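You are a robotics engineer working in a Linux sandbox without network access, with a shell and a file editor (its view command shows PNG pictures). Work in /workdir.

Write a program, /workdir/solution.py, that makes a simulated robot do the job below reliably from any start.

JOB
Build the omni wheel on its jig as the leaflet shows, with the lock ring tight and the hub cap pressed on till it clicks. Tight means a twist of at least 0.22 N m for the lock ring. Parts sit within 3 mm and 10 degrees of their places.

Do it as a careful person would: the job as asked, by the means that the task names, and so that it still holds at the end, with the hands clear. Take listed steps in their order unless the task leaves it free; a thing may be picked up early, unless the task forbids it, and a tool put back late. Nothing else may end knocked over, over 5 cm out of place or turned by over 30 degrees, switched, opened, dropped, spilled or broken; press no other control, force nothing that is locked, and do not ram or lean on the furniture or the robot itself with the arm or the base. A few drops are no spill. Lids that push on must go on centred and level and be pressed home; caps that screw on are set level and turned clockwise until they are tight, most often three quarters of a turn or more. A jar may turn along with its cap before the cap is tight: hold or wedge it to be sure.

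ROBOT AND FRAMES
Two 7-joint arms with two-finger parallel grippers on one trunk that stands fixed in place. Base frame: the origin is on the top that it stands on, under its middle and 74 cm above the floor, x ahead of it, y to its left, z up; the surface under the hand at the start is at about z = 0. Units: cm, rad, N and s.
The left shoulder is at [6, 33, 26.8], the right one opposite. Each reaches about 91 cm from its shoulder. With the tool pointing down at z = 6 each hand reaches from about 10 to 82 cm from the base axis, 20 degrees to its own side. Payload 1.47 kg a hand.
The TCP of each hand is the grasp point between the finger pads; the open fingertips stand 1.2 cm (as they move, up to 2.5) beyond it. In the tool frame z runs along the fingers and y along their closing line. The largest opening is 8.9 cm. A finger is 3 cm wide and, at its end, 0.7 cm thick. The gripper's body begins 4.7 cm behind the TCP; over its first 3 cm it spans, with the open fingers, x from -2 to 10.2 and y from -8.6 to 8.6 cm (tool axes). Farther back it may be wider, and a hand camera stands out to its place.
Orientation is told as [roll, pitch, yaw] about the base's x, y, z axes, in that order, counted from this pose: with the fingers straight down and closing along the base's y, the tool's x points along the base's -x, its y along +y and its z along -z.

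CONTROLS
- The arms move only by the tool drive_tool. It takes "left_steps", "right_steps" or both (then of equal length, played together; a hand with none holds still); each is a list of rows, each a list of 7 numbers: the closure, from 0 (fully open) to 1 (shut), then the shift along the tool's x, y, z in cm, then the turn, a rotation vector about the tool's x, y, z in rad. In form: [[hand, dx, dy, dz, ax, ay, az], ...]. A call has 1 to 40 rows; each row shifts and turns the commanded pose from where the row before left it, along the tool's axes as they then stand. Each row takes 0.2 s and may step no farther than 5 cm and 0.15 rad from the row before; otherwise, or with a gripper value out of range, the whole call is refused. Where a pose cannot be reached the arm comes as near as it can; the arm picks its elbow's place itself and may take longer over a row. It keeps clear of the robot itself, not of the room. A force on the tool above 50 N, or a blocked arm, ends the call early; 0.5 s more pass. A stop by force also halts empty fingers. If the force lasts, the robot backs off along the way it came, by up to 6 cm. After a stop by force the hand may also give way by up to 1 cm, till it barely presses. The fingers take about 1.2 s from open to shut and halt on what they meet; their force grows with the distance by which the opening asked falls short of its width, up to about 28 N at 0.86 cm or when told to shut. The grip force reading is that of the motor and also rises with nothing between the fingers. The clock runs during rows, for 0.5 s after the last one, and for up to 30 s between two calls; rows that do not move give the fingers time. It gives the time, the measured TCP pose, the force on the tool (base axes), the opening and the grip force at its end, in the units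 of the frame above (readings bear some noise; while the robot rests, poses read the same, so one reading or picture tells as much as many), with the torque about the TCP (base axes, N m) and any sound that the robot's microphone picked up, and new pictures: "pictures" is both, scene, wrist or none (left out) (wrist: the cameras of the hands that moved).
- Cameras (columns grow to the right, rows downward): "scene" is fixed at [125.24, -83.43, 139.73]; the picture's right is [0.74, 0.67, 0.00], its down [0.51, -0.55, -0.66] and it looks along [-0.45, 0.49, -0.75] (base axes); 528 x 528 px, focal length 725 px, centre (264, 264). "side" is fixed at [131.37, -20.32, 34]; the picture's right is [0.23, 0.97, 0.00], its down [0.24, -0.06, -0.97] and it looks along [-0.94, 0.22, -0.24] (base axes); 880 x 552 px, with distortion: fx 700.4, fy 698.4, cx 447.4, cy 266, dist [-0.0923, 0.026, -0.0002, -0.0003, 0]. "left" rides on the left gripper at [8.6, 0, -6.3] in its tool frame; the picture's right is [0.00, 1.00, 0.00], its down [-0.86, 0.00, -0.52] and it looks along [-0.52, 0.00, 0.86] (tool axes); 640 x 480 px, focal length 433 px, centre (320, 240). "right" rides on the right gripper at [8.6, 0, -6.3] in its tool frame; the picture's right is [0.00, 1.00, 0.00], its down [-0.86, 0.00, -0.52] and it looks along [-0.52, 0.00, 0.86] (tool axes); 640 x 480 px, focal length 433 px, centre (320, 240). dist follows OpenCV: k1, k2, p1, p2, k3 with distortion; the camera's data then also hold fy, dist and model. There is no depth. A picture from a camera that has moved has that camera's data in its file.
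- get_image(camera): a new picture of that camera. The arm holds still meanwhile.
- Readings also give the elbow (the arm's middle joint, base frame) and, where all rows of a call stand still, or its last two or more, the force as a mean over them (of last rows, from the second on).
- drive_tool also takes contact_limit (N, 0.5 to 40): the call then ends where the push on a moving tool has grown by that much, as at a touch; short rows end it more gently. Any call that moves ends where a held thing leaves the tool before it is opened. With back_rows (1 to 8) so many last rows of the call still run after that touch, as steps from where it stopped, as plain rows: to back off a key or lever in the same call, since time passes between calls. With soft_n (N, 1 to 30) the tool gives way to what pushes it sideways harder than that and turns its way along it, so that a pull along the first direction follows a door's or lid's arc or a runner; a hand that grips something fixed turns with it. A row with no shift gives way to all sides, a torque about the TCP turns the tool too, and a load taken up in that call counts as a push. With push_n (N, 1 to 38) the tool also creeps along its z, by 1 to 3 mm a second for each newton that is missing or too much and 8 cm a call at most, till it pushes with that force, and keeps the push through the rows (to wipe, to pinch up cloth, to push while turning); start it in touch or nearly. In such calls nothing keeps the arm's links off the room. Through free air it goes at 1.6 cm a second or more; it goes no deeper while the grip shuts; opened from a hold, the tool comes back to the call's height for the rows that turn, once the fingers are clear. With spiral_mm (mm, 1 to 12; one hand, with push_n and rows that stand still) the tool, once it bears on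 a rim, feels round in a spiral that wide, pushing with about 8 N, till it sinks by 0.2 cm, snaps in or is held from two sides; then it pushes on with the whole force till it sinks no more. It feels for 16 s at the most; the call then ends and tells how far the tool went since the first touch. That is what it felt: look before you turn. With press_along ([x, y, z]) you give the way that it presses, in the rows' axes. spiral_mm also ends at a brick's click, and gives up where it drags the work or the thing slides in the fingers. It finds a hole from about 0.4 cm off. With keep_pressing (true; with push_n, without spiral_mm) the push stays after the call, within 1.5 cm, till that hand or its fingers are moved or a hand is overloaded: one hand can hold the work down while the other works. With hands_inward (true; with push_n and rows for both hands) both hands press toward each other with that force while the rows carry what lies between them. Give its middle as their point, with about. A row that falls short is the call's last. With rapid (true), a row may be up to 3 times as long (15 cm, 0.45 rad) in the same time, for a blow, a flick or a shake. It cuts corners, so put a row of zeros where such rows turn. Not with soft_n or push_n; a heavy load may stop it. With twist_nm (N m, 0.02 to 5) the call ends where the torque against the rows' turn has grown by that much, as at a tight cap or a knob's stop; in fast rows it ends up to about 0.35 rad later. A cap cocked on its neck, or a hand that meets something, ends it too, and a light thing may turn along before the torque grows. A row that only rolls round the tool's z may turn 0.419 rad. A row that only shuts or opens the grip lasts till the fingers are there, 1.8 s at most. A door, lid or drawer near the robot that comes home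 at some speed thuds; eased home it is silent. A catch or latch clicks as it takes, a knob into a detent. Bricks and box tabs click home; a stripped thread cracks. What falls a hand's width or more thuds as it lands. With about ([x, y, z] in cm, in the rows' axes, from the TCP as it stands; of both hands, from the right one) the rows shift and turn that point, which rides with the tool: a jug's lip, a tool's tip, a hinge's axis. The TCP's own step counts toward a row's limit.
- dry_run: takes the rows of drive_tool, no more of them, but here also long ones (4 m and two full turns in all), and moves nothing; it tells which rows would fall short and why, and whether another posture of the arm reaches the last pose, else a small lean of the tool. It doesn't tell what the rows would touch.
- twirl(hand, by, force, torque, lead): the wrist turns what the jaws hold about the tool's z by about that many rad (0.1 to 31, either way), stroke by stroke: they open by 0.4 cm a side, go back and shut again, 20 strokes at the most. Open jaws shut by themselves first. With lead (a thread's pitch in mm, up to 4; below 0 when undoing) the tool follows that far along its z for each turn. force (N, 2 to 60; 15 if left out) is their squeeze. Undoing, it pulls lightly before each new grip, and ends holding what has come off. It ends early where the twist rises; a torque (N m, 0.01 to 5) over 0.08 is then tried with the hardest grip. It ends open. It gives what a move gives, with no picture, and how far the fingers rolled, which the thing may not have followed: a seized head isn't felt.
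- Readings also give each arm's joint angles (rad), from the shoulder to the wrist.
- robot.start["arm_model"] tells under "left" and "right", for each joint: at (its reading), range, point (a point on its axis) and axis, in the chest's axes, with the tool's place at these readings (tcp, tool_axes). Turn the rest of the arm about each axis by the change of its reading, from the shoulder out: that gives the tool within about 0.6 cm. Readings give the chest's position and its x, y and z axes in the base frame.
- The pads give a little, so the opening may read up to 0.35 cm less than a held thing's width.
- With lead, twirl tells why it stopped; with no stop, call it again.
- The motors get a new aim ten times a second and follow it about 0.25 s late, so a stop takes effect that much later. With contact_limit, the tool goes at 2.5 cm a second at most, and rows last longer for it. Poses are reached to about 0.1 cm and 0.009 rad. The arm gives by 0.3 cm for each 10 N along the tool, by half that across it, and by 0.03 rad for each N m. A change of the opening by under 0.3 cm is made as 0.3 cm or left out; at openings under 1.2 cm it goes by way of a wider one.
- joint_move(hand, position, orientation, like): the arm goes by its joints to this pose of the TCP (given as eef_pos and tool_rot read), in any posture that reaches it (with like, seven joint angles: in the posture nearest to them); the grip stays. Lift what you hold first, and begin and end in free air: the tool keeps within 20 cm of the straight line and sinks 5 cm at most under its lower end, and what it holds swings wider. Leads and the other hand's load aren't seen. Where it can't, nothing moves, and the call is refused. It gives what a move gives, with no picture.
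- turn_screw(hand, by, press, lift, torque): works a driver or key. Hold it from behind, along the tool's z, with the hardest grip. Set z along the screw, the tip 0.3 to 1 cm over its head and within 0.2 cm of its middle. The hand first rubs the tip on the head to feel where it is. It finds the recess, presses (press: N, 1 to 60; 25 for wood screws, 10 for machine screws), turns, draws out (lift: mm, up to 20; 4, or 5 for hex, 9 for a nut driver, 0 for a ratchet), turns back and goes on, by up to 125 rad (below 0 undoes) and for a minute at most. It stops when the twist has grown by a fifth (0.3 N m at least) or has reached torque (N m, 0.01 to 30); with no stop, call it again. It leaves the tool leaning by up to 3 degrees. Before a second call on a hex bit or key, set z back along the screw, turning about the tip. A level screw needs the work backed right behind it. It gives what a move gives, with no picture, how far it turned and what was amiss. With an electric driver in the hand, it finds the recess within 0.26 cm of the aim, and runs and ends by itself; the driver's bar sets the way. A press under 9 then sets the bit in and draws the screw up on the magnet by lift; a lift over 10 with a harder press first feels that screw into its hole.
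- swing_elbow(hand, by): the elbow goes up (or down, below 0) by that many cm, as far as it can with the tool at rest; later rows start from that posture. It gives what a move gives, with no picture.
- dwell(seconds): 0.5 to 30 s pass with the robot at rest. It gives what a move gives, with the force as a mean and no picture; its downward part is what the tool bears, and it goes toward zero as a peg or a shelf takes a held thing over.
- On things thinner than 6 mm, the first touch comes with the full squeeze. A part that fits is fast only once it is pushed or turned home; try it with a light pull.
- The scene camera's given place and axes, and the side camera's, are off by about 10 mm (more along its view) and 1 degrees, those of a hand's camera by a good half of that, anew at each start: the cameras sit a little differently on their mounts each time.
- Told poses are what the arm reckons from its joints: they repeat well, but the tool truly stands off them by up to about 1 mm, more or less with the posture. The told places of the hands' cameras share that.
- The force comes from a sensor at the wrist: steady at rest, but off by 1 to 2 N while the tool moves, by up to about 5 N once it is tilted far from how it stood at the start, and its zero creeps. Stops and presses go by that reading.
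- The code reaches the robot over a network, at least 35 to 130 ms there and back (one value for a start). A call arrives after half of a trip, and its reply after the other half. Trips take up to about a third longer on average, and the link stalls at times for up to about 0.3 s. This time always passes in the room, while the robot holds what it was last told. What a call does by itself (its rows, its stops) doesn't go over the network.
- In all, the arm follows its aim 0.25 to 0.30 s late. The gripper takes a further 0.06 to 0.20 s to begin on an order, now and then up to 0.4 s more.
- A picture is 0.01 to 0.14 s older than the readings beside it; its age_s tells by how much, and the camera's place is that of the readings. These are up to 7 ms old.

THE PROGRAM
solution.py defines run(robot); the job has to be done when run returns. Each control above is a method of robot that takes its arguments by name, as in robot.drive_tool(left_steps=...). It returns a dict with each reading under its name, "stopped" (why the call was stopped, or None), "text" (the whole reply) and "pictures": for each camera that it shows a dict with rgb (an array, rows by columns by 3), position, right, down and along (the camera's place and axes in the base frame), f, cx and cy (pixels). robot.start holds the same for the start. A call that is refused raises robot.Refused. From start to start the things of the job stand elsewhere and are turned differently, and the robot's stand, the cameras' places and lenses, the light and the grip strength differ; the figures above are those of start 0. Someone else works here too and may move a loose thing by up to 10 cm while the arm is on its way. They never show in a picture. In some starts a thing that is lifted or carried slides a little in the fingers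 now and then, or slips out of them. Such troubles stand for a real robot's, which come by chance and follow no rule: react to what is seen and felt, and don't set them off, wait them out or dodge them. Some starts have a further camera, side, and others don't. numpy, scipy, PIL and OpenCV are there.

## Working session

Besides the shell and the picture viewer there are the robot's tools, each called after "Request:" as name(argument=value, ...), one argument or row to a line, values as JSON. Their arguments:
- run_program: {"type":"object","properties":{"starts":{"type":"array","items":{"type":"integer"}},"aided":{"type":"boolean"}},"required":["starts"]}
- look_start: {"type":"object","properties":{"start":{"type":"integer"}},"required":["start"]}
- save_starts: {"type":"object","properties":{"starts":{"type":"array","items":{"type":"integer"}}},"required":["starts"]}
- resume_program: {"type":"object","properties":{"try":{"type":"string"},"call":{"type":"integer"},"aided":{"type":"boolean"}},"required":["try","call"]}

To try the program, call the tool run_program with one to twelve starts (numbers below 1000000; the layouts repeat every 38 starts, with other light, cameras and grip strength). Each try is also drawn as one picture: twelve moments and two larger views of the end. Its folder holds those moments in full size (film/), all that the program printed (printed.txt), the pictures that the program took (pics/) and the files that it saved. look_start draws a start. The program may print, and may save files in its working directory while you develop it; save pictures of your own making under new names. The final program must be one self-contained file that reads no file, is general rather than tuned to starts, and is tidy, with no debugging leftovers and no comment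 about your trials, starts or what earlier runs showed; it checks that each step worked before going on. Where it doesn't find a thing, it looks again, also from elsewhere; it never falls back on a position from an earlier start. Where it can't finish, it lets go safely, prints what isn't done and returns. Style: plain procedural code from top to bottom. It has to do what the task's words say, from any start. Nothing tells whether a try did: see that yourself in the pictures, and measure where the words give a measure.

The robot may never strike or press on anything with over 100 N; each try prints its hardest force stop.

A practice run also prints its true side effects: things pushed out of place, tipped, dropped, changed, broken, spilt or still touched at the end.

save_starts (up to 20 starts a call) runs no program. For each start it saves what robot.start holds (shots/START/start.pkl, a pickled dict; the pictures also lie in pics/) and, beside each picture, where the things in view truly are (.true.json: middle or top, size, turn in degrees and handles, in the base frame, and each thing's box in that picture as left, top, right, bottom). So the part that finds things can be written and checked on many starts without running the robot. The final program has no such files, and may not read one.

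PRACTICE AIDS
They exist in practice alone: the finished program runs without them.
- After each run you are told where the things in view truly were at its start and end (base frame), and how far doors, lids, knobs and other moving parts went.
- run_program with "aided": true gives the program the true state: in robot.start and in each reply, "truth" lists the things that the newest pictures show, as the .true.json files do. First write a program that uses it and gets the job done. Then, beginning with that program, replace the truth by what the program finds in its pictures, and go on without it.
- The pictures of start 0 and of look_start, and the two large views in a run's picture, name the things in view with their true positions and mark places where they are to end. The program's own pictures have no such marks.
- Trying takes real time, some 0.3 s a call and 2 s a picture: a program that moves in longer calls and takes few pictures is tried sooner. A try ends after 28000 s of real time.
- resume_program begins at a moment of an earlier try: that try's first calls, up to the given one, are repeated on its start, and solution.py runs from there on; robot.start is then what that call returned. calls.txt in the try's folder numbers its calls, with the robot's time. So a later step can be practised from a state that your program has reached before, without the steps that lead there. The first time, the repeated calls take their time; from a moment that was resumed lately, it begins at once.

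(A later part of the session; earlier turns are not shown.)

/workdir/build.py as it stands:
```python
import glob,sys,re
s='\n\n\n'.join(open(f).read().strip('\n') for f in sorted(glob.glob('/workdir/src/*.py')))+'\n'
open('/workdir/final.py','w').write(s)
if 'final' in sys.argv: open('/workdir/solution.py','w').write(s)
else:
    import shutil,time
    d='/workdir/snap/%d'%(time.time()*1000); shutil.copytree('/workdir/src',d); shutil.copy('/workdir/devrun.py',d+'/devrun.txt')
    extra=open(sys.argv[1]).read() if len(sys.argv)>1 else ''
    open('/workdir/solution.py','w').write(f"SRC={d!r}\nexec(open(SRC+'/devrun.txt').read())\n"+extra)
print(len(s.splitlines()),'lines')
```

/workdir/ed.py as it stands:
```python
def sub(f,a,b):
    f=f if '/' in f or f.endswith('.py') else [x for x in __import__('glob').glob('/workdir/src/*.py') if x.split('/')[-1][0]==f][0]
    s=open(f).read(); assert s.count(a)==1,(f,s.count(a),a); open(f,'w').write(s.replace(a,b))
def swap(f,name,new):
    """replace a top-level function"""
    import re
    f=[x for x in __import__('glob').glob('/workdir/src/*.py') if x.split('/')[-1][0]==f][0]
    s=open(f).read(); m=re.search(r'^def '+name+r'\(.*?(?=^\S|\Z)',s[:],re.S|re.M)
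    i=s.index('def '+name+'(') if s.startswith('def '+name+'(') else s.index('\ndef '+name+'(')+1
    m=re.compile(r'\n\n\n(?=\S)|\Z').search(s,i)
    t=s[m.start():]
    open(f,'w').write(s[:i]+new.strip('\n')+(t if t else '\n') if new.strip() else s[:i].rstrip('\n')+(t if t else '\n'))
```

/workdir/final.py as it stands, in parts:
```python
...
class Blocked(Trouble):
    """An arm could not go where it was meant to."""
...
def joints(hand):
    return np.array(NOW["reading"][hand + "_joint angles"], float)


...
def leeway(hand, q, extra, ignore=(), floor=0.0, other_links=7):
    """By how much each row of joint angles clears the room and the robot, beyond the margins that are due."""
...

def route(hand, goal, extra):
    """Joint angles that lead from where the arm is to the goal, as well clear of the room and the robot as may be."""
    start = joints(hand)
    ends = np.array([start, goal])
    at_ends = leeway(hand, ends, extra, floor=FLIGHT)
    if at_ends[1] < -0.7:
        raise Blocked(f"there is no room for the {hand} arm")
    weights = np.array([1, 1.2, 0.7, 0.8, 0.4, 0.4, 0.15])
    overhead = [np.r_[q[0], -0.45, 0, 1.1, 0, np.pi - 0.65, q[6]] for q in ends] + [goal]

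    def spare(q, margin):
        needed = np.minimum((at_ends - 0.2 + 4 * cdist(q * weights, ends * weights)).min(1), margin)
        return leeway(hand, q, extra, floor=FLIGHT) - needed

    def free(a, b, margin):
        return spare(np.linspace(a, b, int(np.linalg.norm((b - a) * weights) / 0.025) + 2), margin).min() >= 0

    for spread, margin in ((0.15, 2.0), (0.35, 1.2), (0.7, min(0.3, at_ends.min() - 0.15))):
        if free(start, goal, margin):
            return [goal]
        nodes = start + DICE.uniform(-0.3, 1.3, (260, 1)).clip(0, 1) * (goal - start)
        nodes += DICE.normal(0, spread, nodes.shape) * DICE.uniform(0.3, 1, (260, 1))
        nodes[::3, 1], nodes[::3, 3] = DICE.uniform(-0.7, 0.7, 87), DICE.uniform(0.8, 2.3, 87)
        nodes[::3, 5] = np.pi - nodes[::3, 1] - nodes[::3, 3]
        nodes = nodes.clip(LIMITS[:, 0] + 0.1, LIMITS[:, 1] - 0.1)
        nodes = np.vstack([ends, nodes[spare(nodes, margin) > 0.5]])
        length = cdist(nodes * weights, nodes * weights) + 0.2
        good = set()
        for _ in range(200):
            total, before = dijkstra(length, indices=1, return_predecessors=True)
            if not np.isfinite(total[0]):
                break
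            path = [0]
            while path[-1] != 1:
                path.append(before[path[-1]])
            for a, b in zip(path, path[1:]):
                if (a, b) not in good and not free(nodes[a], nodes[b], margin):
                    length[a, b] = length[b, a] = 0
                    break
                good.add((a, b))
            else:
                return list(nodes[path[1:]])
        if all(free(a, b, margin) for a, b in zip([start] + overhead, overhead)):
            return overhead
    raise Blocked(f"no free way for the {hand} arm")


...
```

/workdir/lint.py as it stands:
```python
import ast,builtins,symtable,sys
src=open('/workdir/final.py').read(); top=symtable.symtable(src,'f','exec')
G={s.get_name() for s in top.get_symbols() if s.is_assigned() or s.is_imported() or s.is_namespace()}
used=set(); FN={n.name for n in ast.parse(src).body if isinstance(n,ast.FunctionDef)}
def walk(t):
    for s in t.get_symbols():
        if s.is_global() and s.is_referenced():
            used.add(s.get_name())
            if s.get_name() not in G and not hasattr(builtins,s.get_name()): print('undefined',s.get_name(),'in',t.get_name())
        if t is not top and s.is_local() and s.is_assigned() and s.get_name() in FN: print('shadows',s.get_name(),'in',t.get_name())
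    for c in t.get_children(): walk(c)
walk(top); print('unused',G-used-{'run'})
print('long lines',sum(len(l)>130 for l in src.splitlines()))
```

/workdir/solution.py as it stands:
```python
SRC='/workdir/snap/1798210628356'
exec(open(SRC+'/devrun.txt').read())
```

```bash
cd /workdir; cat > e49.py <<'E'
from ed import *
swap('d','route','''
def route(hand, goal, extra):
    """Joint angles that lead from where the arm is to the goal, as well clear of the room and the robot as may be."""
    start = joints(hand)
    ends = np.array([start, goal])
    at_ends = leeway(hand, ends, extra, floor=FLIGHT)
    if at_ends[1] < -0.7:
        raise Blocked(f"there is no room for the {hand} arm")
    weights = np.array([1, 1.2, 0.7, 0.8, 0.4, 0.4, 0.15])
    least = min(0.3, at_ends.min() - 0.15)

    def spare(q):
        needed = np.minimum((at_ends - 0.2 + 4 * cdist(q * weights, ends * weights)).min(1), margin)
        return leeway(hand, q, extra, floor=FLIGHT) - needed

    def free(a, b):
        line = np.linspace(a, b, int(np.linalg.norm((b - a) * weights) / 0.025) + 2)
        return all(spare(some).min() >= 0 for some in (line[::6], line))

    for spread, margin, number in ((0.15, 2.0, 260), (0.35, 1.2, 260), (0.7, 1.2, 600), (0.7, least, 600)):
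        if free(start, goal):
            return [goal]
        nodes = start + DICE.uniform(-0.3, 1.3, (number, 1)).clip(0, 1) * (goal - start)
        nodes += DICE.normal(0, spread, nodes.shape) * DICE.uniform(0.3, 1, (number, 1))
        raised = nodes[::3]
        raised[:, [1, 3]] = DICE.uniform((-0.7, 0.8), (0.7, 2.3), (len(raised), 2))
        raised[:, 5] = np.pi - raised[:, 1] - raised[:, 3]
        nodes = nodes.clip(LIMITS[:, 0] + 0.1, LIMITS[:, 1] - 0.1)
        nodes = np.vstack([ends, nodes[spare(nodes) > 0.5]])
        cost, checked = cdist(nodes * weights, nodes * weights) ** 2 + 0.2, set()
        for _ in range(200):
            total, before = dijkstra(cost, indices=1, return_predecessors=True)
            if not np.isfinite(total[0]):
                break
            path = [0]
            while path[-1] != 1:
                path.append(before[path[-1]])
            legs = set(zip(path, path[1:]))
            barred = [(a, b) for a, b in legs - checked if not free(nodes[a], nodes[b])]
            checked |= legs
            for a, b in barred:
                cost[a, b] = cost[b, a] = 0
            if not barred:
                way = [0]
                while way[-1] != 1:
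                    way.append(next(b for b in path[::-1] if free(nodes[way[-1]], nodes[b])))
                return list(nodes[way[1:]])
    raise Blocked(f"no free way for the {hand} arm")
''')
E
PYTHONPATH=. python3 e49.py; python3 t31.py; sed -n 43,56p runs/056_start2047/log.txt | grep -v "  fit" | cut -c1-200;  sed -n 41,56p runs/056_start2049/log.txt | grep -v "  fit" | cut -c1-200; sed -n 373,384p runs/056_start2047/log.txt | grep -v "  fit" | cut -c1-200
```

```text
056_start2047 94 mast 2.3, floor 3.4, other 3.9
   route ['4 legs 3.5 (1.5s)', '5 legs 3.3 (1.4s)', '3 legs 3.0 (1.3s)', '3 legs 2.9 (1.3s)']
   route2 ['4 legs 3.1 (1.3s)', '3 legs 3.0 (2.3s)', '4 legs 3.0 (2.1s)', '3 legs 3.0 (1.4s)']
056_start2047 95 mast 0.5, floor 3.5, self0 4.8
   route ['4 legs 5.2 (2.3s)', '5 legs 6.1 (0.5s)', '5 legs 6.2 (0.7s)', '5 legs 6.1 (1.0s)']
   route2 ['5 legs 6.2 (0.9s)', '4 legs 5.4 (1.2s)', '4 legs 5.9 (1.7s)', '6 legs 6.3 (0.7s)']
056_start2047 561 other 3.1, floor 3.4, right 8.4
   route ['4 legs 5.0 (0.3s)', '3 legs 4.7 (0.2s)', '3 legs 4.7 (0.2s)', '3 legs 4.6 (0.2s)']
   route2 ['2 legs 4.7 (0.2s)', '2 legs 4.8 (0.3s)', '3 legs 4.9 (0.3s)', '3 legs 4.7 (0.2s)']
056_start2049 103 mast 2.8, floor 3.3, leaflet 5.0
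   route ['6 legs 6.6 (2.2s)', '5 legs 6.6 (1.9s)', '6 legs 6.6 (2.4s)', '6 legs 7.3 (2.3s)']
   route2 ['4 legs 6.3 (2.5s)', '4 legs 6.9 (2.1s)', '6 legs 6.8 (2.9s)', '4 legs 6.4 (3.6s)']
[95 t=208 r=289] !! grooved plate: no free way for the left arm
[97 t=208 r=304] plan_grip grooved plate (64.21 -48.83 0.00 y34.4 t0.0) right lean 0.00 direct True q [-0.27  0.71 -0.    1.65  0.    0.78 -2.44]
[103 t=245 r=314] !! grooved plate: it is not where it seemed to be
[114 t=264 r=333] hunt grooved plate 0.22 mid [ 2.88 13.39  4.9 ] tilt 32 truth [([-4.3, 15.8, 0.5], 0)]
[114 t=264 r=333] polish grooved plate [22, 23, 24] 0.54 mid [ 2.32 12.41  5.85] tilt 32 truth [([-4.3, 15.8, 0.5], 0)]
[124 t=283 r=347] hunt grooved plate 0.85 mid [-4.31 15.76  0.33] tilt 0 truth [([-4.3, 15.8, 0.5], 0)]
[124 t=283 r=348] polish grooved plate [25, 26, 27] 0.85 mid [-4.34 15.73  0.32] tilt 0 truth [([-4.3, 15.8, 0.5], 0)]
[136 t=304 r=367] hunt grooved plate 0.93 mid [-4.3  15.78  0.32] tilt 0 truth [([-4.3, 15.8, 0.5], 0)]
[136 t=304 r=367] polish grooved plate [28, 29, 30] 0.87 mid [-4.31 15.72  0.35] tilt 0 truth [([-4.3, 15.8, 0.5], 0)]
[136 t=304 r=367] examine grooved plate mid [-4.31 15.72  0.47] tilt 0 truth [([-4.3, 15.8, 0.5], 0)]
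[147 t=322 r=380] judge hub True [-0.08  0.03 -0.09  0.    0.   -0.01]
[147 t=322 r=381] plan_grip grooved plate (-4.31 15.72 0.00 y51.6 t0.0) right lean -0.00 direct True q [ 1.04  0.59  0.75  2.1  -0.64  0.69 -1.3 ]
[103 t=193 r=241] plan_grip grooved plate (-4.58 14.72 0.00 y40.1 t0.0) left lean -0.00 direct True q [ 2.81 -0.55 -1.07  3.08 -0.99  0.58 -0.25]
[103 t=193 r=259] !! grooved plate: no free way for the left arm
[103 t=193 r=260] plan_grip grooved plate (37.26 -8.67 0.00 y28.6 t0.0) right lean -0.50 direct False q [ 1.04  0.28 -0.18  2.35 -0.6   0.8  -0.72]
[107 t=230 r=280] !! grooved plate: it is not where it seemed to be
[107 t=230 r=280] plan_grip grooved plate (14.93 -7.86 0.00 y51.6 t0.0) right lean 0.00 direct True q [ 1.23 -0.16 -0.    2.97  0.    0.33 -0.19]
[111 t=235 r=285] !! grooved plate: it is not where it seemed to be
[111 t=235 r=285] plan_grip grooved plate (5.87 14.43 0.00 y28.6 t0.0) right lean 0.00 direct True q [ 1.57  0.37  0.    2.23 -0.    0.54  1.6 ]
[115 t=241 r=290] fit_round grooved plate [23] (-4.68 14.69 0.00 y39.7 t0.0) 0.90 mid [-4.68 14.69  0.45] tilt 0 truth [([-4.7, 14.7, 0.5], 0)] [-140.0]
[115 t=241 r=292] plan_grip grooved plate (-4.68 14.69 0.00 y39.7 t0.0) right lean -0.50 direct False q [1.47 0.45 0.15 2.1  0.64 0.77 0.94]
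[120 t=248 r=297] fit_round grooved plate [23, 24] (-4.69 14.69 -0.04 y39.7 t0.0) 0.89 mid [-4.69 14.69  0.41] tilt 0 truth [([-4.7, 14.7, 0.5], 0)] [-140.0]
[125 t=254 r=303] seen_in_hand 0.84 ()
[131 t=265 r=314]     drive_tool {'contact_limit': 3} (19.07 -8.03 3.09 y90.0 t28.8) F [0.0, -0.4, 0.8] T [0.01, 0.06, 0.03] stopped in row 10 (right hand): touch
[561 t=1014 r=1264] !! hub cap: no free way for the left arm
[580 t=1078 r=1310] hunt hub cap 0.11 mid [31.6  -2.81  1.36] tilt 64 truth [([19.7, -24.8, 0.8], 0)]
[580 t=1078 r=1311] hunt hub cap 0.11 mid [30.56 -3.93  4.36] tilt 65 truth [([19.7, -24.8, 0.8], 0)]
[580 t=1078 r=1311] !! hub cap: it is not to be seen there
[580 t=1078 r=1317] plan_grip hub cap (19.71 -24.51 0.00 y0.0 t0.0) right lean -0.20 direct True q [ 1.27 -0.76 -1.05  3.09 -0.85  0.95  0.58]
[586 t=1096 r=1326] fit_round hub cap [117] (19.85 -24.71 0.00 y0.0 t0.0) 0.96 mid [ 19.85 -24.71   0.75] tilt 0 truth [([19.7, -24.8, 0.8], 0)] [-158.0]
[586 t=1096 r=1332] plan_grip hub cap (19.85 -24.71 0.00 y0.0 t0.0) right lean -0.20 direct True q [ 1.26 -0.76 -1.05  3.09 -0.85  0.95  0.57]
[590 t=1105 r=1336] fit_round hub cap [117, 118] (19.85 -24.73 -0.00 y0.0 t0.0) 0.97 mid [ 19.85 -24.73   0.75] tilt 0 truth [([19.7, -24.8, 0.8], 0)] [-158.0]
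```

```bash
cd /workdir; python3 wrapl.py -v; python3 lint.py; wc -l src/*.py; ls
```

```text
unused set()
long lines 0
   87 src/a_head.py
   98 src/b_shapes.py
  388 src/c_vision.py
  233 src/d_arms.py
  187 src/e_moves.py
  271 src/f_find.py
  626 src/g_job.py
 1890 total
build.py
c0.npy
c1.npy
cal0.py
dev.py
devrun.py
dimfit.py
e40.py
e41.py
e42.py
e43.py
e44.py
e45.py
e46.py
e47.py
e48.py
e49.py
ed.py
fake.py
fallback_024.py
fallback_036.py
fallback_038.py
fallback_047.py
final.py
hub_037_start133.npy
hub_037_start148.npy
jigs.pkl
kin.py
lint.py
ov.py
pics
res.sh
runs
sheet.py
shots
snap
solution.py
src
src_038
src_047
start0
summ.py
t1.py
t10.py
t11.py
t12.py
t13.py
t14.py
t15.py
t16.py
t17.py
t18.py
t19.py
t2.py
t20.py
t21.py
t22.py
t23.py
t24.py
t25.py
t26.py
t27.py
t28.py
t29.py
t3.py
t30.py
t31.py
t32.py
t4.py
t5.py
t6.py
t7.py
t8.py
t9.py
tidy1.py
wrapl.py
x_drop.py
x_exp.py
x_h.py
x_res.py
x_seen.py
x_slip.py
x_slip2.py
x_under.py
xlib.py
```

```bash
cd /workdir; python3 build.py final; cat solution.py | sed -n 1,520p
```

```text
1894 lines
"""Builds the omni wheel on its jig: hub, grooved plate, six rollers, cover plate, lock ring, hub cap.

Lengths are in cm and angles in rad. A pose is a 4 x 4 matrix in the base frame.
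"""
import contextlib

import cv2
import numpy as np
from scipy.sparse.csgraph import dijkstra
from scipy.spatial.distance import cdist
from scipy.spatial.transform import Rotation

HANDS = ("left", "right")
SIXTH = np.pi / 3
DICE = np.random.default_rng(0)


class Trouble(Exception):
    """A step did not work out."""


class Blocked(Trouble):
    """An arm could not go where it was meant to."""


# ---------------------------------------------------------------- poses

def spin(axis, angle):
    """Rotation matrices about x, y or z (axis 0, 1, 2) for one angle or an array of them."""
    angle = np.asarray(angle, float)
    i, j = (axis + 1) % 3, (axis + 2) % 3
    m = np.zeros(angle.shape + (3, 3))
    m[..., axis, axis] = 1
    m[..., i, i] = m[..., j, j] = np.cos(angle)
    m[..., j, i] = np.sin(angle)
    m[..., i, j] = -np.sin(angle)
    return m


def frame(position=(0, 0, 0), rotation=np.eye(3)):
    pose = np.eye(4)
    pose[:3, :3], pose[:3, 3] = rotation, position
    return pose


def shift(x=0.0, y=0.0, z=0.0, yaw=0.0):
    return frame((x, y, z), spin(2, yaw))


def nudge(six):
    return frame(six[:3], Rotation.from_rotvec(six[3:6]).as_matrix())


def between(a, b):
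    """Shift and rotation vector that lead from pose a to pose b, in the axes of a."""
    step = np.linalg.inv(a) @ b
    return np.r_[step[:3, 3], Rotation.from_matrix(step[:3, :3]).as_rotvec()]


def apply(pose, points):
    return np.asarray(points, float) @ pose[:3, :3].T + pose[:3, 3]


def heading(pose):
    return np.arctan2(pose[1, 0], pose[0, 0])


def wrap(angle, period=2 * np.pi):
    return (angle + period / 2) % period - period / 2


def apart(a, b):
    return np.linalg.norm(a[:2, 3] - b[:2, 3])


def lift(pose, height):
    """A shift along the axis of a thing that stands about upright, else straight up."""
    return shift(*height * (pose if pose[2, 2] > 0.95 else np.eye(4))[:3, 2])


def leaning(angle):
    return frame(rotation=spin(1, angle))


DOWN = frame(rotation=np.diag([-1.0, 1.0, -1.0]))


# ---------------------------------------------------------------- shapes: lists of convex pieces, from the top down

def turned(profile, sides=48, x=0.0, y=0.0):
    """Corner points of a round or hexagonal body; the profile lists (distance to the flats, height)."""
    a = (np.arange(sides) + 0.5) * 2 * np.pi / sides
    k = 1 / np.cos(np.pi / sides)
    return np.vstack([np.c_[x + k * r * np.cos(a), y + k * r * np.sin(a), np.full(sides, z)] for r, z in profile])


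def slab(corners, low, high):
    return np.array([(x, y, z) for z in (low, high) for x, y in corners], float)


def oblong(half_x, half_y, low, high):
    return slab([(-half_x, -half_y), (half_x, -half_y), (half_x, half_y), (-half_x, half_y)], low, high)


def spoked(height):
    """A plate with a hexagonal hole and six spokes; a roller's bay lies along x."""
    rim = [(6.34 * np.sin(a), 6.34 * np.cos(a)) for a in np.linspace(-0.232, 0.232, 5)]
    sector = [slab(rim + [(0.42, 4.38), (-0.42, 4.38)], 0, height),
              slab([(-0.42, 2.3), (0.42, 2.3), (0.42, 4.5), (-0.42, 4.5)], 0, height),
              slab([(1.46, -0.843), (2.4, -1.386), (2.4, 1.386), (1.46, 0.843)], 0, height)]
    return [piece @ spin(2, k * SIXTH) for k in range(6) for piece in sector]


JIG_SEAT, JIG_POST = 2.5, 3.8
JIG_HALF = (8.49, 4.47)
SCREWS = [(x, y) for x in (-7.44, 7.44) for y in (-3.42, 3.42)]
FLANGE, PLATE_THICK, COVER_THICK, COVER_HIGH, HUB_HIGH = 1.2, 0.9, 0.4, 1.4, 5.6
RING_HIGH, CAP_HIGH = 1.12, 1.5
ROLLER_R, ROLLER_ORBIT, BOARD_TOP = 1.35, 5.2, 1.0
BARREL = [(1.355 - 0.109 * z * z, z) for z in np.linspace(-1.58, 1.58, 9)]

SHAPES = {
    "jig": [*(turned([(0.425, 1.03)], 24, x, y) for x, y in SCREWS),
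            turned([(2.04, 2.36)]), oblong(*JIG_HALF, 0, 0.82)],
    "hub": [turned([(0.575, HUB_HIGH)]), turned([(0.7, 4.89), (0.7, 5.35), (0.575, HUB_HIGH)]),
            turned([(1.095, 3.44), (1.095, 4.66), (0.96, 4.89)]),
            turned([(1.41, 3.09), (1.15, 3.44)], 6), turned([(1.41, FLANGE), (1.41, 3.09)], 6),
            turned([(2.19, FLANGE)]), turned([(2.19, 0), (2.19, FLANGE)]), turned([(2.19, 0)])],
    "grooved plate": spoked(PLATE_THICK),
    "cover plate": spoked(COVER_THICK) + [turned([(2.17, 0), (2.17, COVER_HIGH)])],
    "roller": [turned(BARREL, 32) @ spin(1, np.pi / 2)],
    "lock ring": [turned([(2.26, 0), (2.26, RING_HIGH)])],
    "hub cap": [turned([(1.36, 0), (1.36, 1.12), (1.3, 1.24), (0.75, 1.4), (0.3, CAP_HIGH)])],
    "board": [oblong(8.0, 7.8, 0, BOARD_TOP)],
}
COLOUR = {"jig": "black", "hub": "metal", "grooved plate": "black", "cover plate": "red", "roller": "green",
          "lock ring": "blue", "hub cap": "yellow", "board": "wood"}
PERIOD = {"jig": np.pi, "hub": SIXTH, "grooved plate": SIXTH, "cover plate": SIXTH, "roller": np.pi,
          "lock ring": 0.0, "hub cap": 0.0, "board": np.pi / 2}
SURE = {"jig": 0.55, "hub": 0.4, "grooved plate": 0.45, "cover plate": 0.5, "roller": 0.55, "lock ring": 0.55,
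        "hub cap": 0.55}  # the share of a part's outline that has to show for it to count as seen

LEAFLET_FACE = frame((0, -9.5, 0.2), spin(0, 1.082))
LEAFLET = np.array([(x, y, z) for x in (-21, 21) for y, z in ((-9.65, 0), (4.6, 26.7), (9.65, 0))])
LEAFLET_PRINT = {"black": [(-17.7, 23.2), (-13, 22.2), (5, 23.6), (-8, 3.1), (-14, 4.7), (13.7, 6.6), (6, 3.1)],
                 "red": [(-15, 14.7), (-10, 6.4), (9.9, 7.3), (9.9, 2.3)],
                 "green": [(15.2, 22.3), (15.4, 24.5), (-10.4, 4.9), (-13, 6.1), (7.1, 4.8), (12.6, 4.8)],
                 "blue": [(-6.1, 14.3), (-4, 14.3), (-1, 17.6)],
                 "yellow": [(5, 14.3), (9, 17.6), (9.9, 4.8), (-10.2, 8.3)],
                 "blank": [(15, 14), (18, 11), (13, 11), (13, 17), (0, 4), (-3, 7.5), (2.5, 6), (-18, 8), (-17, 2),
                           (17.5, 5), (10, 28.5), (17, 28.5), (-8.7, 15.5), (1, 14.5), (-9, 24), (-18, 19.5),
                           (9.5, 23.5)]}


def corners_of(kind):
    return np.vstack(SHAPES[kind])


def middle_of(kind):
    return (corners_of(kind).min(0) + corners_of(kind).max(0)) / 2


def radius_of(kind):
    return np.linalg.norm(corners_of(kind)[:, :2], axis=1).max()


def lowest(kind, pose):
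    return apply(pose, corners_of(kind))[:, 2].min()


def turned_over(kind, pose):
    return pose @ shift(*middle_of(kind)) @ leaning(np.pi) @ shift(*-middle_of(kind))


def tip_reach(width):
    """How far the fingertips stand beyond the TCP at this opening."""
    return 1.2 + np.sqrt(5.5 ** 2 - (width / 2 - 0.89) ** 2) - 4.2


def finger_shapes(width):
    tip = tip_reach(width)
    side = [(-0.03, 0.03), (0.75, 0.03), (1.2, -2.0), (3.2, -6.0), (-0.03, -6.0)]
    return [np.array([(x, s * (width / 2 + y), tip + z) for x in (-1.53, 1.53) for y, z in side]) for s in (-1, 1)]


# ---------------------------------------------------------------- pictures

MOUNT = {name: np.zeros(6) for name in ("scene", "side", *HANDS)}  # how each camera sits off its told place
EDGE = {"red": 0.04, "green": 0.04, "blue": 0.04, "yellow": 0.04, "black": 0.04, "metal": 0.02}  # faintest that counts
NARROW, WIDE = (8, 5, 3, 2.5), (12, 8, 5, 3, 2.5)  # how many pixels a fit looks round for edges, step by step


def camera(shot):
    return shot["camera"] @ nudge(MOUNT[shot["name"]])


def project(shot, points, pose=None):
    """Pixels of points given in the base frame; what is out of the lens's reach lands far outside the picture."""
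    pose = camera(shot) if pose is None else pose
    local = (points - pose[:3, 3]) @ pose[:3, :3]
    xy = local[..., :2] / np.maximum(local[..., 2:], 0.5)
    r2 = np.minimum((xy ** 2).sum(-1, keepdims=True), 1.5)
    return xy * (1 + shot["dist"][0] * r2 + shot["dist"][1] * r2 ** 2) * shot["focal"] + shot["centre"]


def distance(shot, points):
    return np.minimum(np.linalg.norm(points - shot["camera"][:3, 3], axis=-1), 254)


def sample(image, uv):
    uv = np.clip(uv, -999, 9999).astype(np.float32)
    return cv2.remap(image, uv[..., 0], uv[..., 1], cv2.INTER_LINEAR, borderValue=0)


def paint(mask, uv, value=1.0):
    corners = np.round(np.clip(uv, -4000, 4000) * 8).astype(np.int32)
    cv2.fillConvexPoly(mask, cv2.convexHull(corners), value, shift=3)


def tint(shot, colour):
    """How much each pixel looks like this colour, judged against the light grey table."""
    if colour not in shot:
        rgb = shot["rgb"].astype(np.float32)
        some = rgb[::4, ::4].reshape(-1, 3) + 1
        pale = some[some.min(1) / some.max(1) >= np.percentile(some.min(1) / some.max(1), 40)]
        pale = pale[pale.sum(1) >= 0.6 * np.percentile(pale.sum(1), 90)]
        shot["smooth"] = cv2.GaussianBlur(rgb, (0, 0), 0.7) / np.median(pale, 0)
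        r, g, b = np.moveaxis(shot["smooth"], 2, 0)
        grey = 0.3 * r + 0.5 * g + 0.2 * b
        shot["red"] = (r - np.maximum(g, b)) / (r + 0.15)
        shot["green"] = (g - np.maximum(r, b)) / (g + 0.15)
        shot["blue"] = (b - np.maximum(r, 0.8 * g)) / (b + 0.15)
        shot["yellow"] = (np.minimum(r, 1.2 * g) - b) / (np.minimum(r, 1.2 * g) + 0.15)
        shot["black"] = -np.log(grey + 0.25)
        shot["metal"] = grey
    return shot[colour]


def outline(shot, kind, pose, screens=()):
    """Points on the part's visible edges (in its own frame) and the outward normals there (in the picture).

    Screens are convex things that hide what lies lower than their top.
    """
    eye = camera(shot)
    layered = kind in ("jig", "hub")
    tops, body = np.full(shot["depth"].shape, -9, np.float32), np.zeros_like(shot["depth"])
    for screen in sorted(screens, key=lambda screen: screen[:, 2].max()):
        paint(tops, project(shot, screen, eye), float(screen[:, 2].max()))
    nearest_first = SHAPES[kind][::1 if (eye[:3, 3] - pose[:3, 3]) @ pose[:3, 2] > 0 else -1]
    flat = [project(shot, apply(pose, piece), eye) for piece in nearest_first]
    if not layered:
        for uv in flat:
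            paint(body, uv)
    points, normals = [], []
    for piece, uv in zip(nearest_first, flat):
        a = cv2.convexHull(uv.astype(np.float32), returnPoints=False).ravel()
        b = np.roll(a, -1)
        length = np.linalg.norm(uv[b] - uv[a], axis=1) + 1e-9
        ends = np.cumsum(length)
        at = np.arange(1.0, ends[-1], max(3.0, ends[-1] / 200))
        i = np.searchsorted(ends, at)
        t = 1 - ((ends[i] - at) / length[i])[:, None]
        here = uv[a[i]] + t * (uv[b[i]] - uv[a[i]])
        out = ((uv[b] - uv[a]) / length[:, None])[i] @ [[0, -1], [1, 0]]
        out *= np.sign(((here - uv[a].mean(0)) * out).sum(1))[:, None]
        if len(at):
            across = here[:, None] + out[:, None] * np.array([-3, 0, 2, 3.5])[:, None]
            spots = piece[a[i]] + t * (piece[b[i]] - piece[a[i]])
            seen = sample(tops, across).max(1) < apply(pose, spots)[:, 2] + 0.1
            seen &= sample(shot["depth"], across).min(1) > distance(shot, apply(pose, spots))
            seen &= sample(body, across)[:, 0 if layered else 2:].max(1) == 0
            points.append(spots[seen])
            normals.append(out[seen])
        if layered:
            paint(body, uv)
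    return np.vstack(points + [np.zeros((0, 3))]), np.vstack(normals + [np.zeros((0, 2))])


def edges(shot, kind, pose, span, screens=()):
    """For each outline point: where the picture's edge lies within span pixels of it, and whether there is one."""
    points, normals = outline(shot, kind, pose, screens)
    if len(points) == 0:
        return points, normals, np.zeros((0, 2)), np.zeros(0, bool)
    here = project(shot, apply(pose, points))
    steps = np.arange(-span - 1, span + 1.1, 0.5)
    line = here[:, None] + normals[:, None] * steps[:, None]
    along = (normals @ [[0, 1], [-1, 0]])[:, None]
    image = tint(shot, COLOUR[kind])
    profile = sum(sample(image, line + k * along) for k in (-1, 0, 1)) / 3
    slope = profile[:, :-2] - profile[:, 2:]
    if kind in ("jig", "hub"):
        slope = np.abs(slope)
    slope[sample(shot["depth"], line[:, 1:-1]) < distance(shot, apply(pose, points))[:, None]] = 0
    peak = (slope[:, 1:-1] >= slope[:, :-2]) & (slope[:, 1:-1] >= slope[:, 2:])
    k = np.argmax(peak * slope[:, 1:-1] * np.exp(-(steps[2:-2] / span) ** 2), 1) + 1
    found = peak.any(1) & (slope[np.arange(len(k)), k] > EDGE[COLOUR[kind]])
    if COLOUR[kind] not in ("black", "metal"):
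        found &= np.maximum.accumulate(profile, 1)[np.arange(len(k)), k] > 0.03
        profile = sum(sample(shot["smooth"], line + k * along) for k in (-1, 0, 1))
        slope = np.linalg.norm(profile[:, :-2] - profile[:, 2:], axis=2)
        k = np.argmax(slope[:, 1:-1] * np.exp(-((np.arange(1, slope.shape[1] - 1) - k[:, None]) / 5) ** 2), 1) + 1
    low, top, high = (slope[np.arange(len(k)), k + d] for d in (-1, 0, 1))
    fine = np.clip((high - low) / np.maximum(2 * (2 * top - low - high), 1e-6), -0.5, 0.5)
    return points, normals, here + normals * (steps[k + 1] + 0.5 * fine)[:, None], found


def freedom(kind, shift_by=0.0, lift_by=0.0, tilt_by=0.0, turn_by=0.0):
    """Slack for a fit, without the turns that the part's shape doesn't show."""
    return [shift_by, shift_by, lift_by, tilt_by * (kind != "roller"), tilt_by, turn_by * (PERIOD[kind] > 0)]


def fit(shots, kind, pose, slack, screens=(), spans=NARROW, mount=False, about=None):
    """Lays the part's outline on the pictures' edges. Gives the pose and the share of the outline that agrees.

    slack is how far the pose may be off in each of six freedoms, told in its own frame or in the frame about.
    With mount, the way that the camera sits on its mount is fitted too.
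    """
    name = shots[0]["name"]
    about = pose if about is None else about
    within = np.linalg.inv(about) @ pose
    scale = np.r_[slack, np.array([0.6, 0.6, 0.6, 0.02, 0.02, 0.02]) * mount]
    free = np.flatnonzero(scale)
    value, mounts = np.zeros(12), dict(MOUNT)
    for span in spans:
        seen = [edges(shot, kind, about @ nudge(value) @ within, span, screens) for shot in shots]
        found = np.concatenate([s[3] for s in seen])
        if found.sum() < 12:
            return pose, 0.0

        def misses(v):
            at = about @ nudge(v) @ within
            eyes = [shot["camera"] @ nudge(mounts[shot["name"]] + v[6:]) for shot in shots]
            return np.concatenate([((project(shot, apply(at, p), eye) - target) * n).sum(1)
                                   for shot, eye, (p, n, target, _) in zip(shots, eyes, seen)])

        miss = misses(value)
        jacobian = np.stack([(misses(value + 1e-4 * np.eye(12)[i]) - miss) / 1e-4 for i in free], 1) * scale[free]
        step = np.zeros(len(free))
        for _ in range(6):
            weight = found / (1 + ((miss + jacobian @ step) / (0.25 * span)) ** 2)
            step = -np.linalg.solve(jacobian.T * weight @ jacobian + np.eye(len(free)),
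                                    jacobian.T * weight @ miss + value[free] / scale[free])
        value[free] += step * scale[free]
        MOUNT[name] = mounts[name] + value[6:]
    tolerance = 2.0 if kind == "lock ring" else 1.2  # in pixels; the ring's rim is fluted
    return about @ nudge(value) @ within, float(np.mean(found & (np.abs(misses(value)) < tolerance)))


def fit_round(shots, kind, pose, slack, screens, spans):
    """Like fit, but the hub, which is nearly round, is tried at several turns."""
    turns = np.arange(-3, 3) * SIXTH / 6 if kind == "hub" else [0.0]
    found = [fit(shots, kind, pose @ shift(yaw=turn), slack, screens, spans) for turn in turns]
    return max(found, key=lambda item: item[1])


def snap(shot, kind, pose, reach, turn, screens=()):
    """The pose within this reach and turn at which the part's outline covers the most edges."""
    image = cv2.GaussianBlur(tint(shot, COLOUR[kind]), (0, 0), 1.2)
    slopes = [cv2.Sobel(image, cv2.CV_32F, *d, scale=1 / 8) for d in ((1, 0), (0, 1))]
    steps = np.arange(-reach, reach + 1e-6, 0.1)
    moves = np.stack(np.meshgrid(steps, steps, [0.0]), -1).reshape(-1, 3)
    best = (-1.0, pose)
    for angle in np.arange(-turn, turn + 1e-6, 0.04):
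        at = pose @ shift(yaw=angle)
        points, normals = (x[::2] for x in outline(shot, kind, at, screens))
        if len(points) < 10:
            continue
        uv = project(shot, apply(at, points) + moves[:, None])
        slope = -(sample(slopes[0], uv) * normals[:, 0] + sample(slopes[1], uv) * normals[:, 1])
        slope = np.abs(slope) if kind in ("jig", "hub") else slope
        score = np.clip(slope / EDGE[COLOUR[kind]], 0, 1.5).mean(1)
        if score.max() > best[0]:
            best = (score.max(), shift(*moves[score.argmax()]) @ at)
    return best[1]


def glitter(grey, size):
    """Bare metal has the table's grey, and shows only by how the light changes over it."""
    grey = cv2.GaussianBlur(grey, (0, 0), 0.14 * size)
    return np.clip(cv2.morphologyEx(grey, cv2.MORPH_GRADIENT, np.ones((size, size))) / (grey + 0.3) / 0.12 - 0.7, 0, 1)


def near(marks, least, size):
    """The surroundings of those marks that are at least so many pixels wide."""
    return cv2.dilate(cv2.erode(marks.astype(np.float32), np.ones((least, least))), np.ones((size, size)))


def stain(shot, colour):
    """Which pixels are of this colour, from 0 to 1; "ink" is any colour or black."""
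    key, hues = colour + " stain", ("red", "green", "blue", "yellow")
    if key not in shot:
        if colour == "ink":
            value = np.max([stain(shot, c) for c in (*hues, "black")], 0)
        elif colour == "black":
            value = np.minimum((0.5 - tint(shot, "metal")) / 0.12,
                               (0.3 - np.max([tint(shot, c) for c in hues], 0)) / 0.1)
        elif colour == "wood":
            value = np.maximum(tint(shot, "yellow"), tint(shot, "green")) / 0.1 - 2
        else:
            value = (tint(shot, colour) - (0.45 if colour == "yellow" else 0.15)) / 0.1
        shot[key] = np.clip(value, 0, 1).astype(np.float32)
    return shot[key]


def visible(shot, points, screens=()):
    """1 for the points that are in the picture and neither behind the robot nor in line with a screen, else 0."""
    depth = shot["depth"].copy()
    eye = camera(shot)
    for screen in screens:
        if ((screen - eye[:3, 3]) @ eye[:3, 2]).max() > 1:
            paint(depth, project(shot, screen, eye), 0)
    return (sample(depth, project(shot, points, eye)) > distance(shot, points)).astype(np.float32)


def spot(shot, kind, middle, reach, screens=()):
    """Where on the table within reach of the middle the picture shows the part, as a list of (score, pose)."""
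    corners, radius = corners_of(kind), radius_of(kind)
    cell = 0.2 + 0.03 * radius
    steps = np.arange(-reach - 12, reach + 12, cell)
    level = middle[2, 3] + {"jig": 0.8, "hub": 1.8, "roller": 0.0}.get(kind, 0.7 * corners[:, 2].max())
    ground = np.stack(np.meshgrid(steps + middle[0, 3], steps + middle[1, 3], [level]), -1)[:, :, 0]
    uv = project(shot, ground)
    seen = visible(shot, ground, screens) * (camera(shot)[2, 3] > 0.3 * distance(shot, ground))
    if kind == "hub":
        grey = sample(tint(shot, "metal"), uv)
        ink = np.max([sample(stain(shot, c), uv) for c in ("red", "green", "blue", "yellow")] + [grey < 0.3], 0)
        marks = glitter(grey, 5) * (1 - near(ink, 3, 9)) * seen
        clutter = np.maximum(glitter(grey, 5) * seen, 0.3 * (1 - seen))
    else:
        marks = clutter = sample(stain(shot, COLOUR[kind]), uv) * seen
    half = int((max(radius, corners[:, 2].max()) + 3) / cell)
    slant = camera(shot)[:2, 2] / max(-camera(shot)[2, 2], 0.6)
    gap = 0.5 + 0.15 * np.ptp(corners[:, 2])
    best, turns = np.zeros(seen.shape), np.zeros(seen.shape)
    for yaw in np.arange(0, PERIOD[kind], 0.1) if radius > 5 else [0.0]:
        inside = np.zeros((2 * half + 1,) * 2, np.uint8)
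        for piece in SHAPES[kind]:
            points = apply(shift(z=middle[2, 3] - level, yaw=yaw), piece)
            paint(inside, (points[:, :2] + points[:, 2:] * slant) / cell + half)
        far = cv2.distanceTransform(1 - inside, cv2.DIST_L2, 5) * cell
        outside = (far > gap) & (far < gap + 1.2)
        inside, outside = ((area / area.sum()).astype(np.float32) for area in (inside, outside))
        part, part_seen = (cv2.filter2D(image, -1, inside) for image in (marks, seen))
        rim, rim_seen = (cv2.filter2D(image, -1, outside) for image in (clutter, seen))
        score = (part / np.maximum(part_seen, 0.6) - rim / np.maximum(rim_seen, 0.3)) * np.minimum(1, 2 * rim_seen)
        turns[score > best] = yaw
        best = np.maximum(best, score)
    best[np.hypot(*np.meshgrid(steps, steps)) > reach] = 0
    peaks = (best == cv2.dilate(best, np.ones((15, 15)))) & (best > 0.2)
    found = [(best[j, i], shift(*ground[j, i, :2], middle[2, 3], turns[j, i])) for j, i in np.argwhere(peaks)]
    return sorted(found, key=lambda item: -item[0])[:12]


def silhouette(shot, bodies):
    mask = np.zeros(shot["depth"].shape, np.float32)
    for body in bodies:
        if ((body - camera(shot)[:3, 3]) @ camera(shot)[:3, 2]).max() > 1:
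            paint(mask, project(shot, body))
    return mask


def signs(shot, kind, alike, covers):
    """How much each pixel speaks for the part being there (1) or against it (-1).

    What is alike may be taken for the part, and what covers may hide it; neither speaks against it.
    """
    if kind == "hub":
        black = silhouette(shot, [apply(BUILT["jig"][1], SHAPES["jig"][-1])])
        ink = np.max([stain(shot, "ink"), stain(shot, "wood"), black], 0)
        plain = 1 - near(ink, 9, 25)
        marks = np.maximum(glitter(tint(shot, "metal"), 13) * plain, near(black, 5, 1) * (1 - stain(shot, "black")))
        against = (1 - marks) * np.maximum(plain, near(np.maximum(stain(shot, "ink"), stain(shot, "wood")), 9, 9))
    else:
        marks = stain(shot, COLOUR[kind])
        against = (1 - marks) * (1 - silhouette(shot, covers))
    return (marks - against) * (1 - silhouette(shot, alike)) * (shot["depth"] == 255)


def hunt(shots, votes, kind, point, lean):
    """The pose near the point, leaning by about so much, at which the part lies best on its signs: (score, pose)."""
    inward = np.vstack([piece.mean(0) - piece for piece in SHAPES[kind]])
    inner = DICE.permutation(corners_of(kind) + 0.15 * inward / np.linalg.norm(inward, axis=1)[:, None])[:120]
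    size = np.linalg.norm(inner, axis=1).max()

    def merit(points, blur):
        blurred = [cv2.GaussianBlur(vote, (0, 0), blur) for vote in votes]
        return sum(sample(vote, project(shot, points)) for shot, vote in zip(shots, blurred)).mean(1)

    reach = 0.55 * distance(shots[0], np.array(point))
    cloud = DICE.uniform((-reach, -reach, 0), (reach, reach, 10), (32000, 1, 3)) + np.multiply(point, (1, 1, 0))
    cloud = cloud[np.argsort(-merit(cloud, 3))[:400 if "plate" in kind else 80], 0]
    tilts = Rotation.from_rotvec(DICE.normal(0, lean, (30000, 3)) * [1, 1, 0]).as_matrix()
    turns = tilts @ spin(2, DICE.uniform(0, np.pi, 30000))
    origins = DICE.choice(cloud, 30000) - np.einsum("nij,nj->ni", turns, DICE.choice(inner, 30000))
    for scatter in 0.8 ** np.arange(12):
        points = inner[:int(40 / scatter)] @ np.swapaxes(turns, 1, 2) + origins[:, None]
        score = merit(points, 1 + 6 * scatter) + np.minimum(points[..., 2].min(1) + scatter, 0)
        best = np.argsort(-score)[:int(30 + 400 * scatter)]
        found = (score[best[0]] / len(shots), frame(origins[best[0]], turns[best[0]]))
        some = np.resize(best, 4000)
        noise = DICE.normal(0, scatter, (4000, 6)) * (np.arange(4000) >= len(best))[:, None]
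        origins = origins[some] + 0.4 * noise[:, :3]
        turns = Rotation.from_rotvec(0.6 * noise[:, 3:] / size).as_matrix() @ turns[some]
    return found


def polish(shots, kind, pose, screens):
    """Fits a rough pose in all freedoms, again and again from new attitudes. Gives the best pose and its share."""
    middle = shift(*0.8 * middle_of(kind))
    best = (pose, 0.0)
    slack = freedom(kind, 0.7, 0.7, 0.3, 0.3)
    rounds = {"hub": (60, 20, 10), "hub cap": (20, 10, 0)}.get(kind, (0, 0, 10))
    for scatter in np.r_[0.0, np.repeat([2.0, 0.4, 0.12], rounds)]:
        about = (pose if scatter > 1 else best[0]) @ middle @ nudge(DICE.normal(0, 1, 6) * np.repeat([0.2, scatter], 3))
        found = fit(shots, kind, about @ np.linalg.inv(middle), slack, screens, WIDE, about=about)
        if found[1] > best[1] and lowest(kind, found[0]) > -0.5:
            best = found
    return best
```

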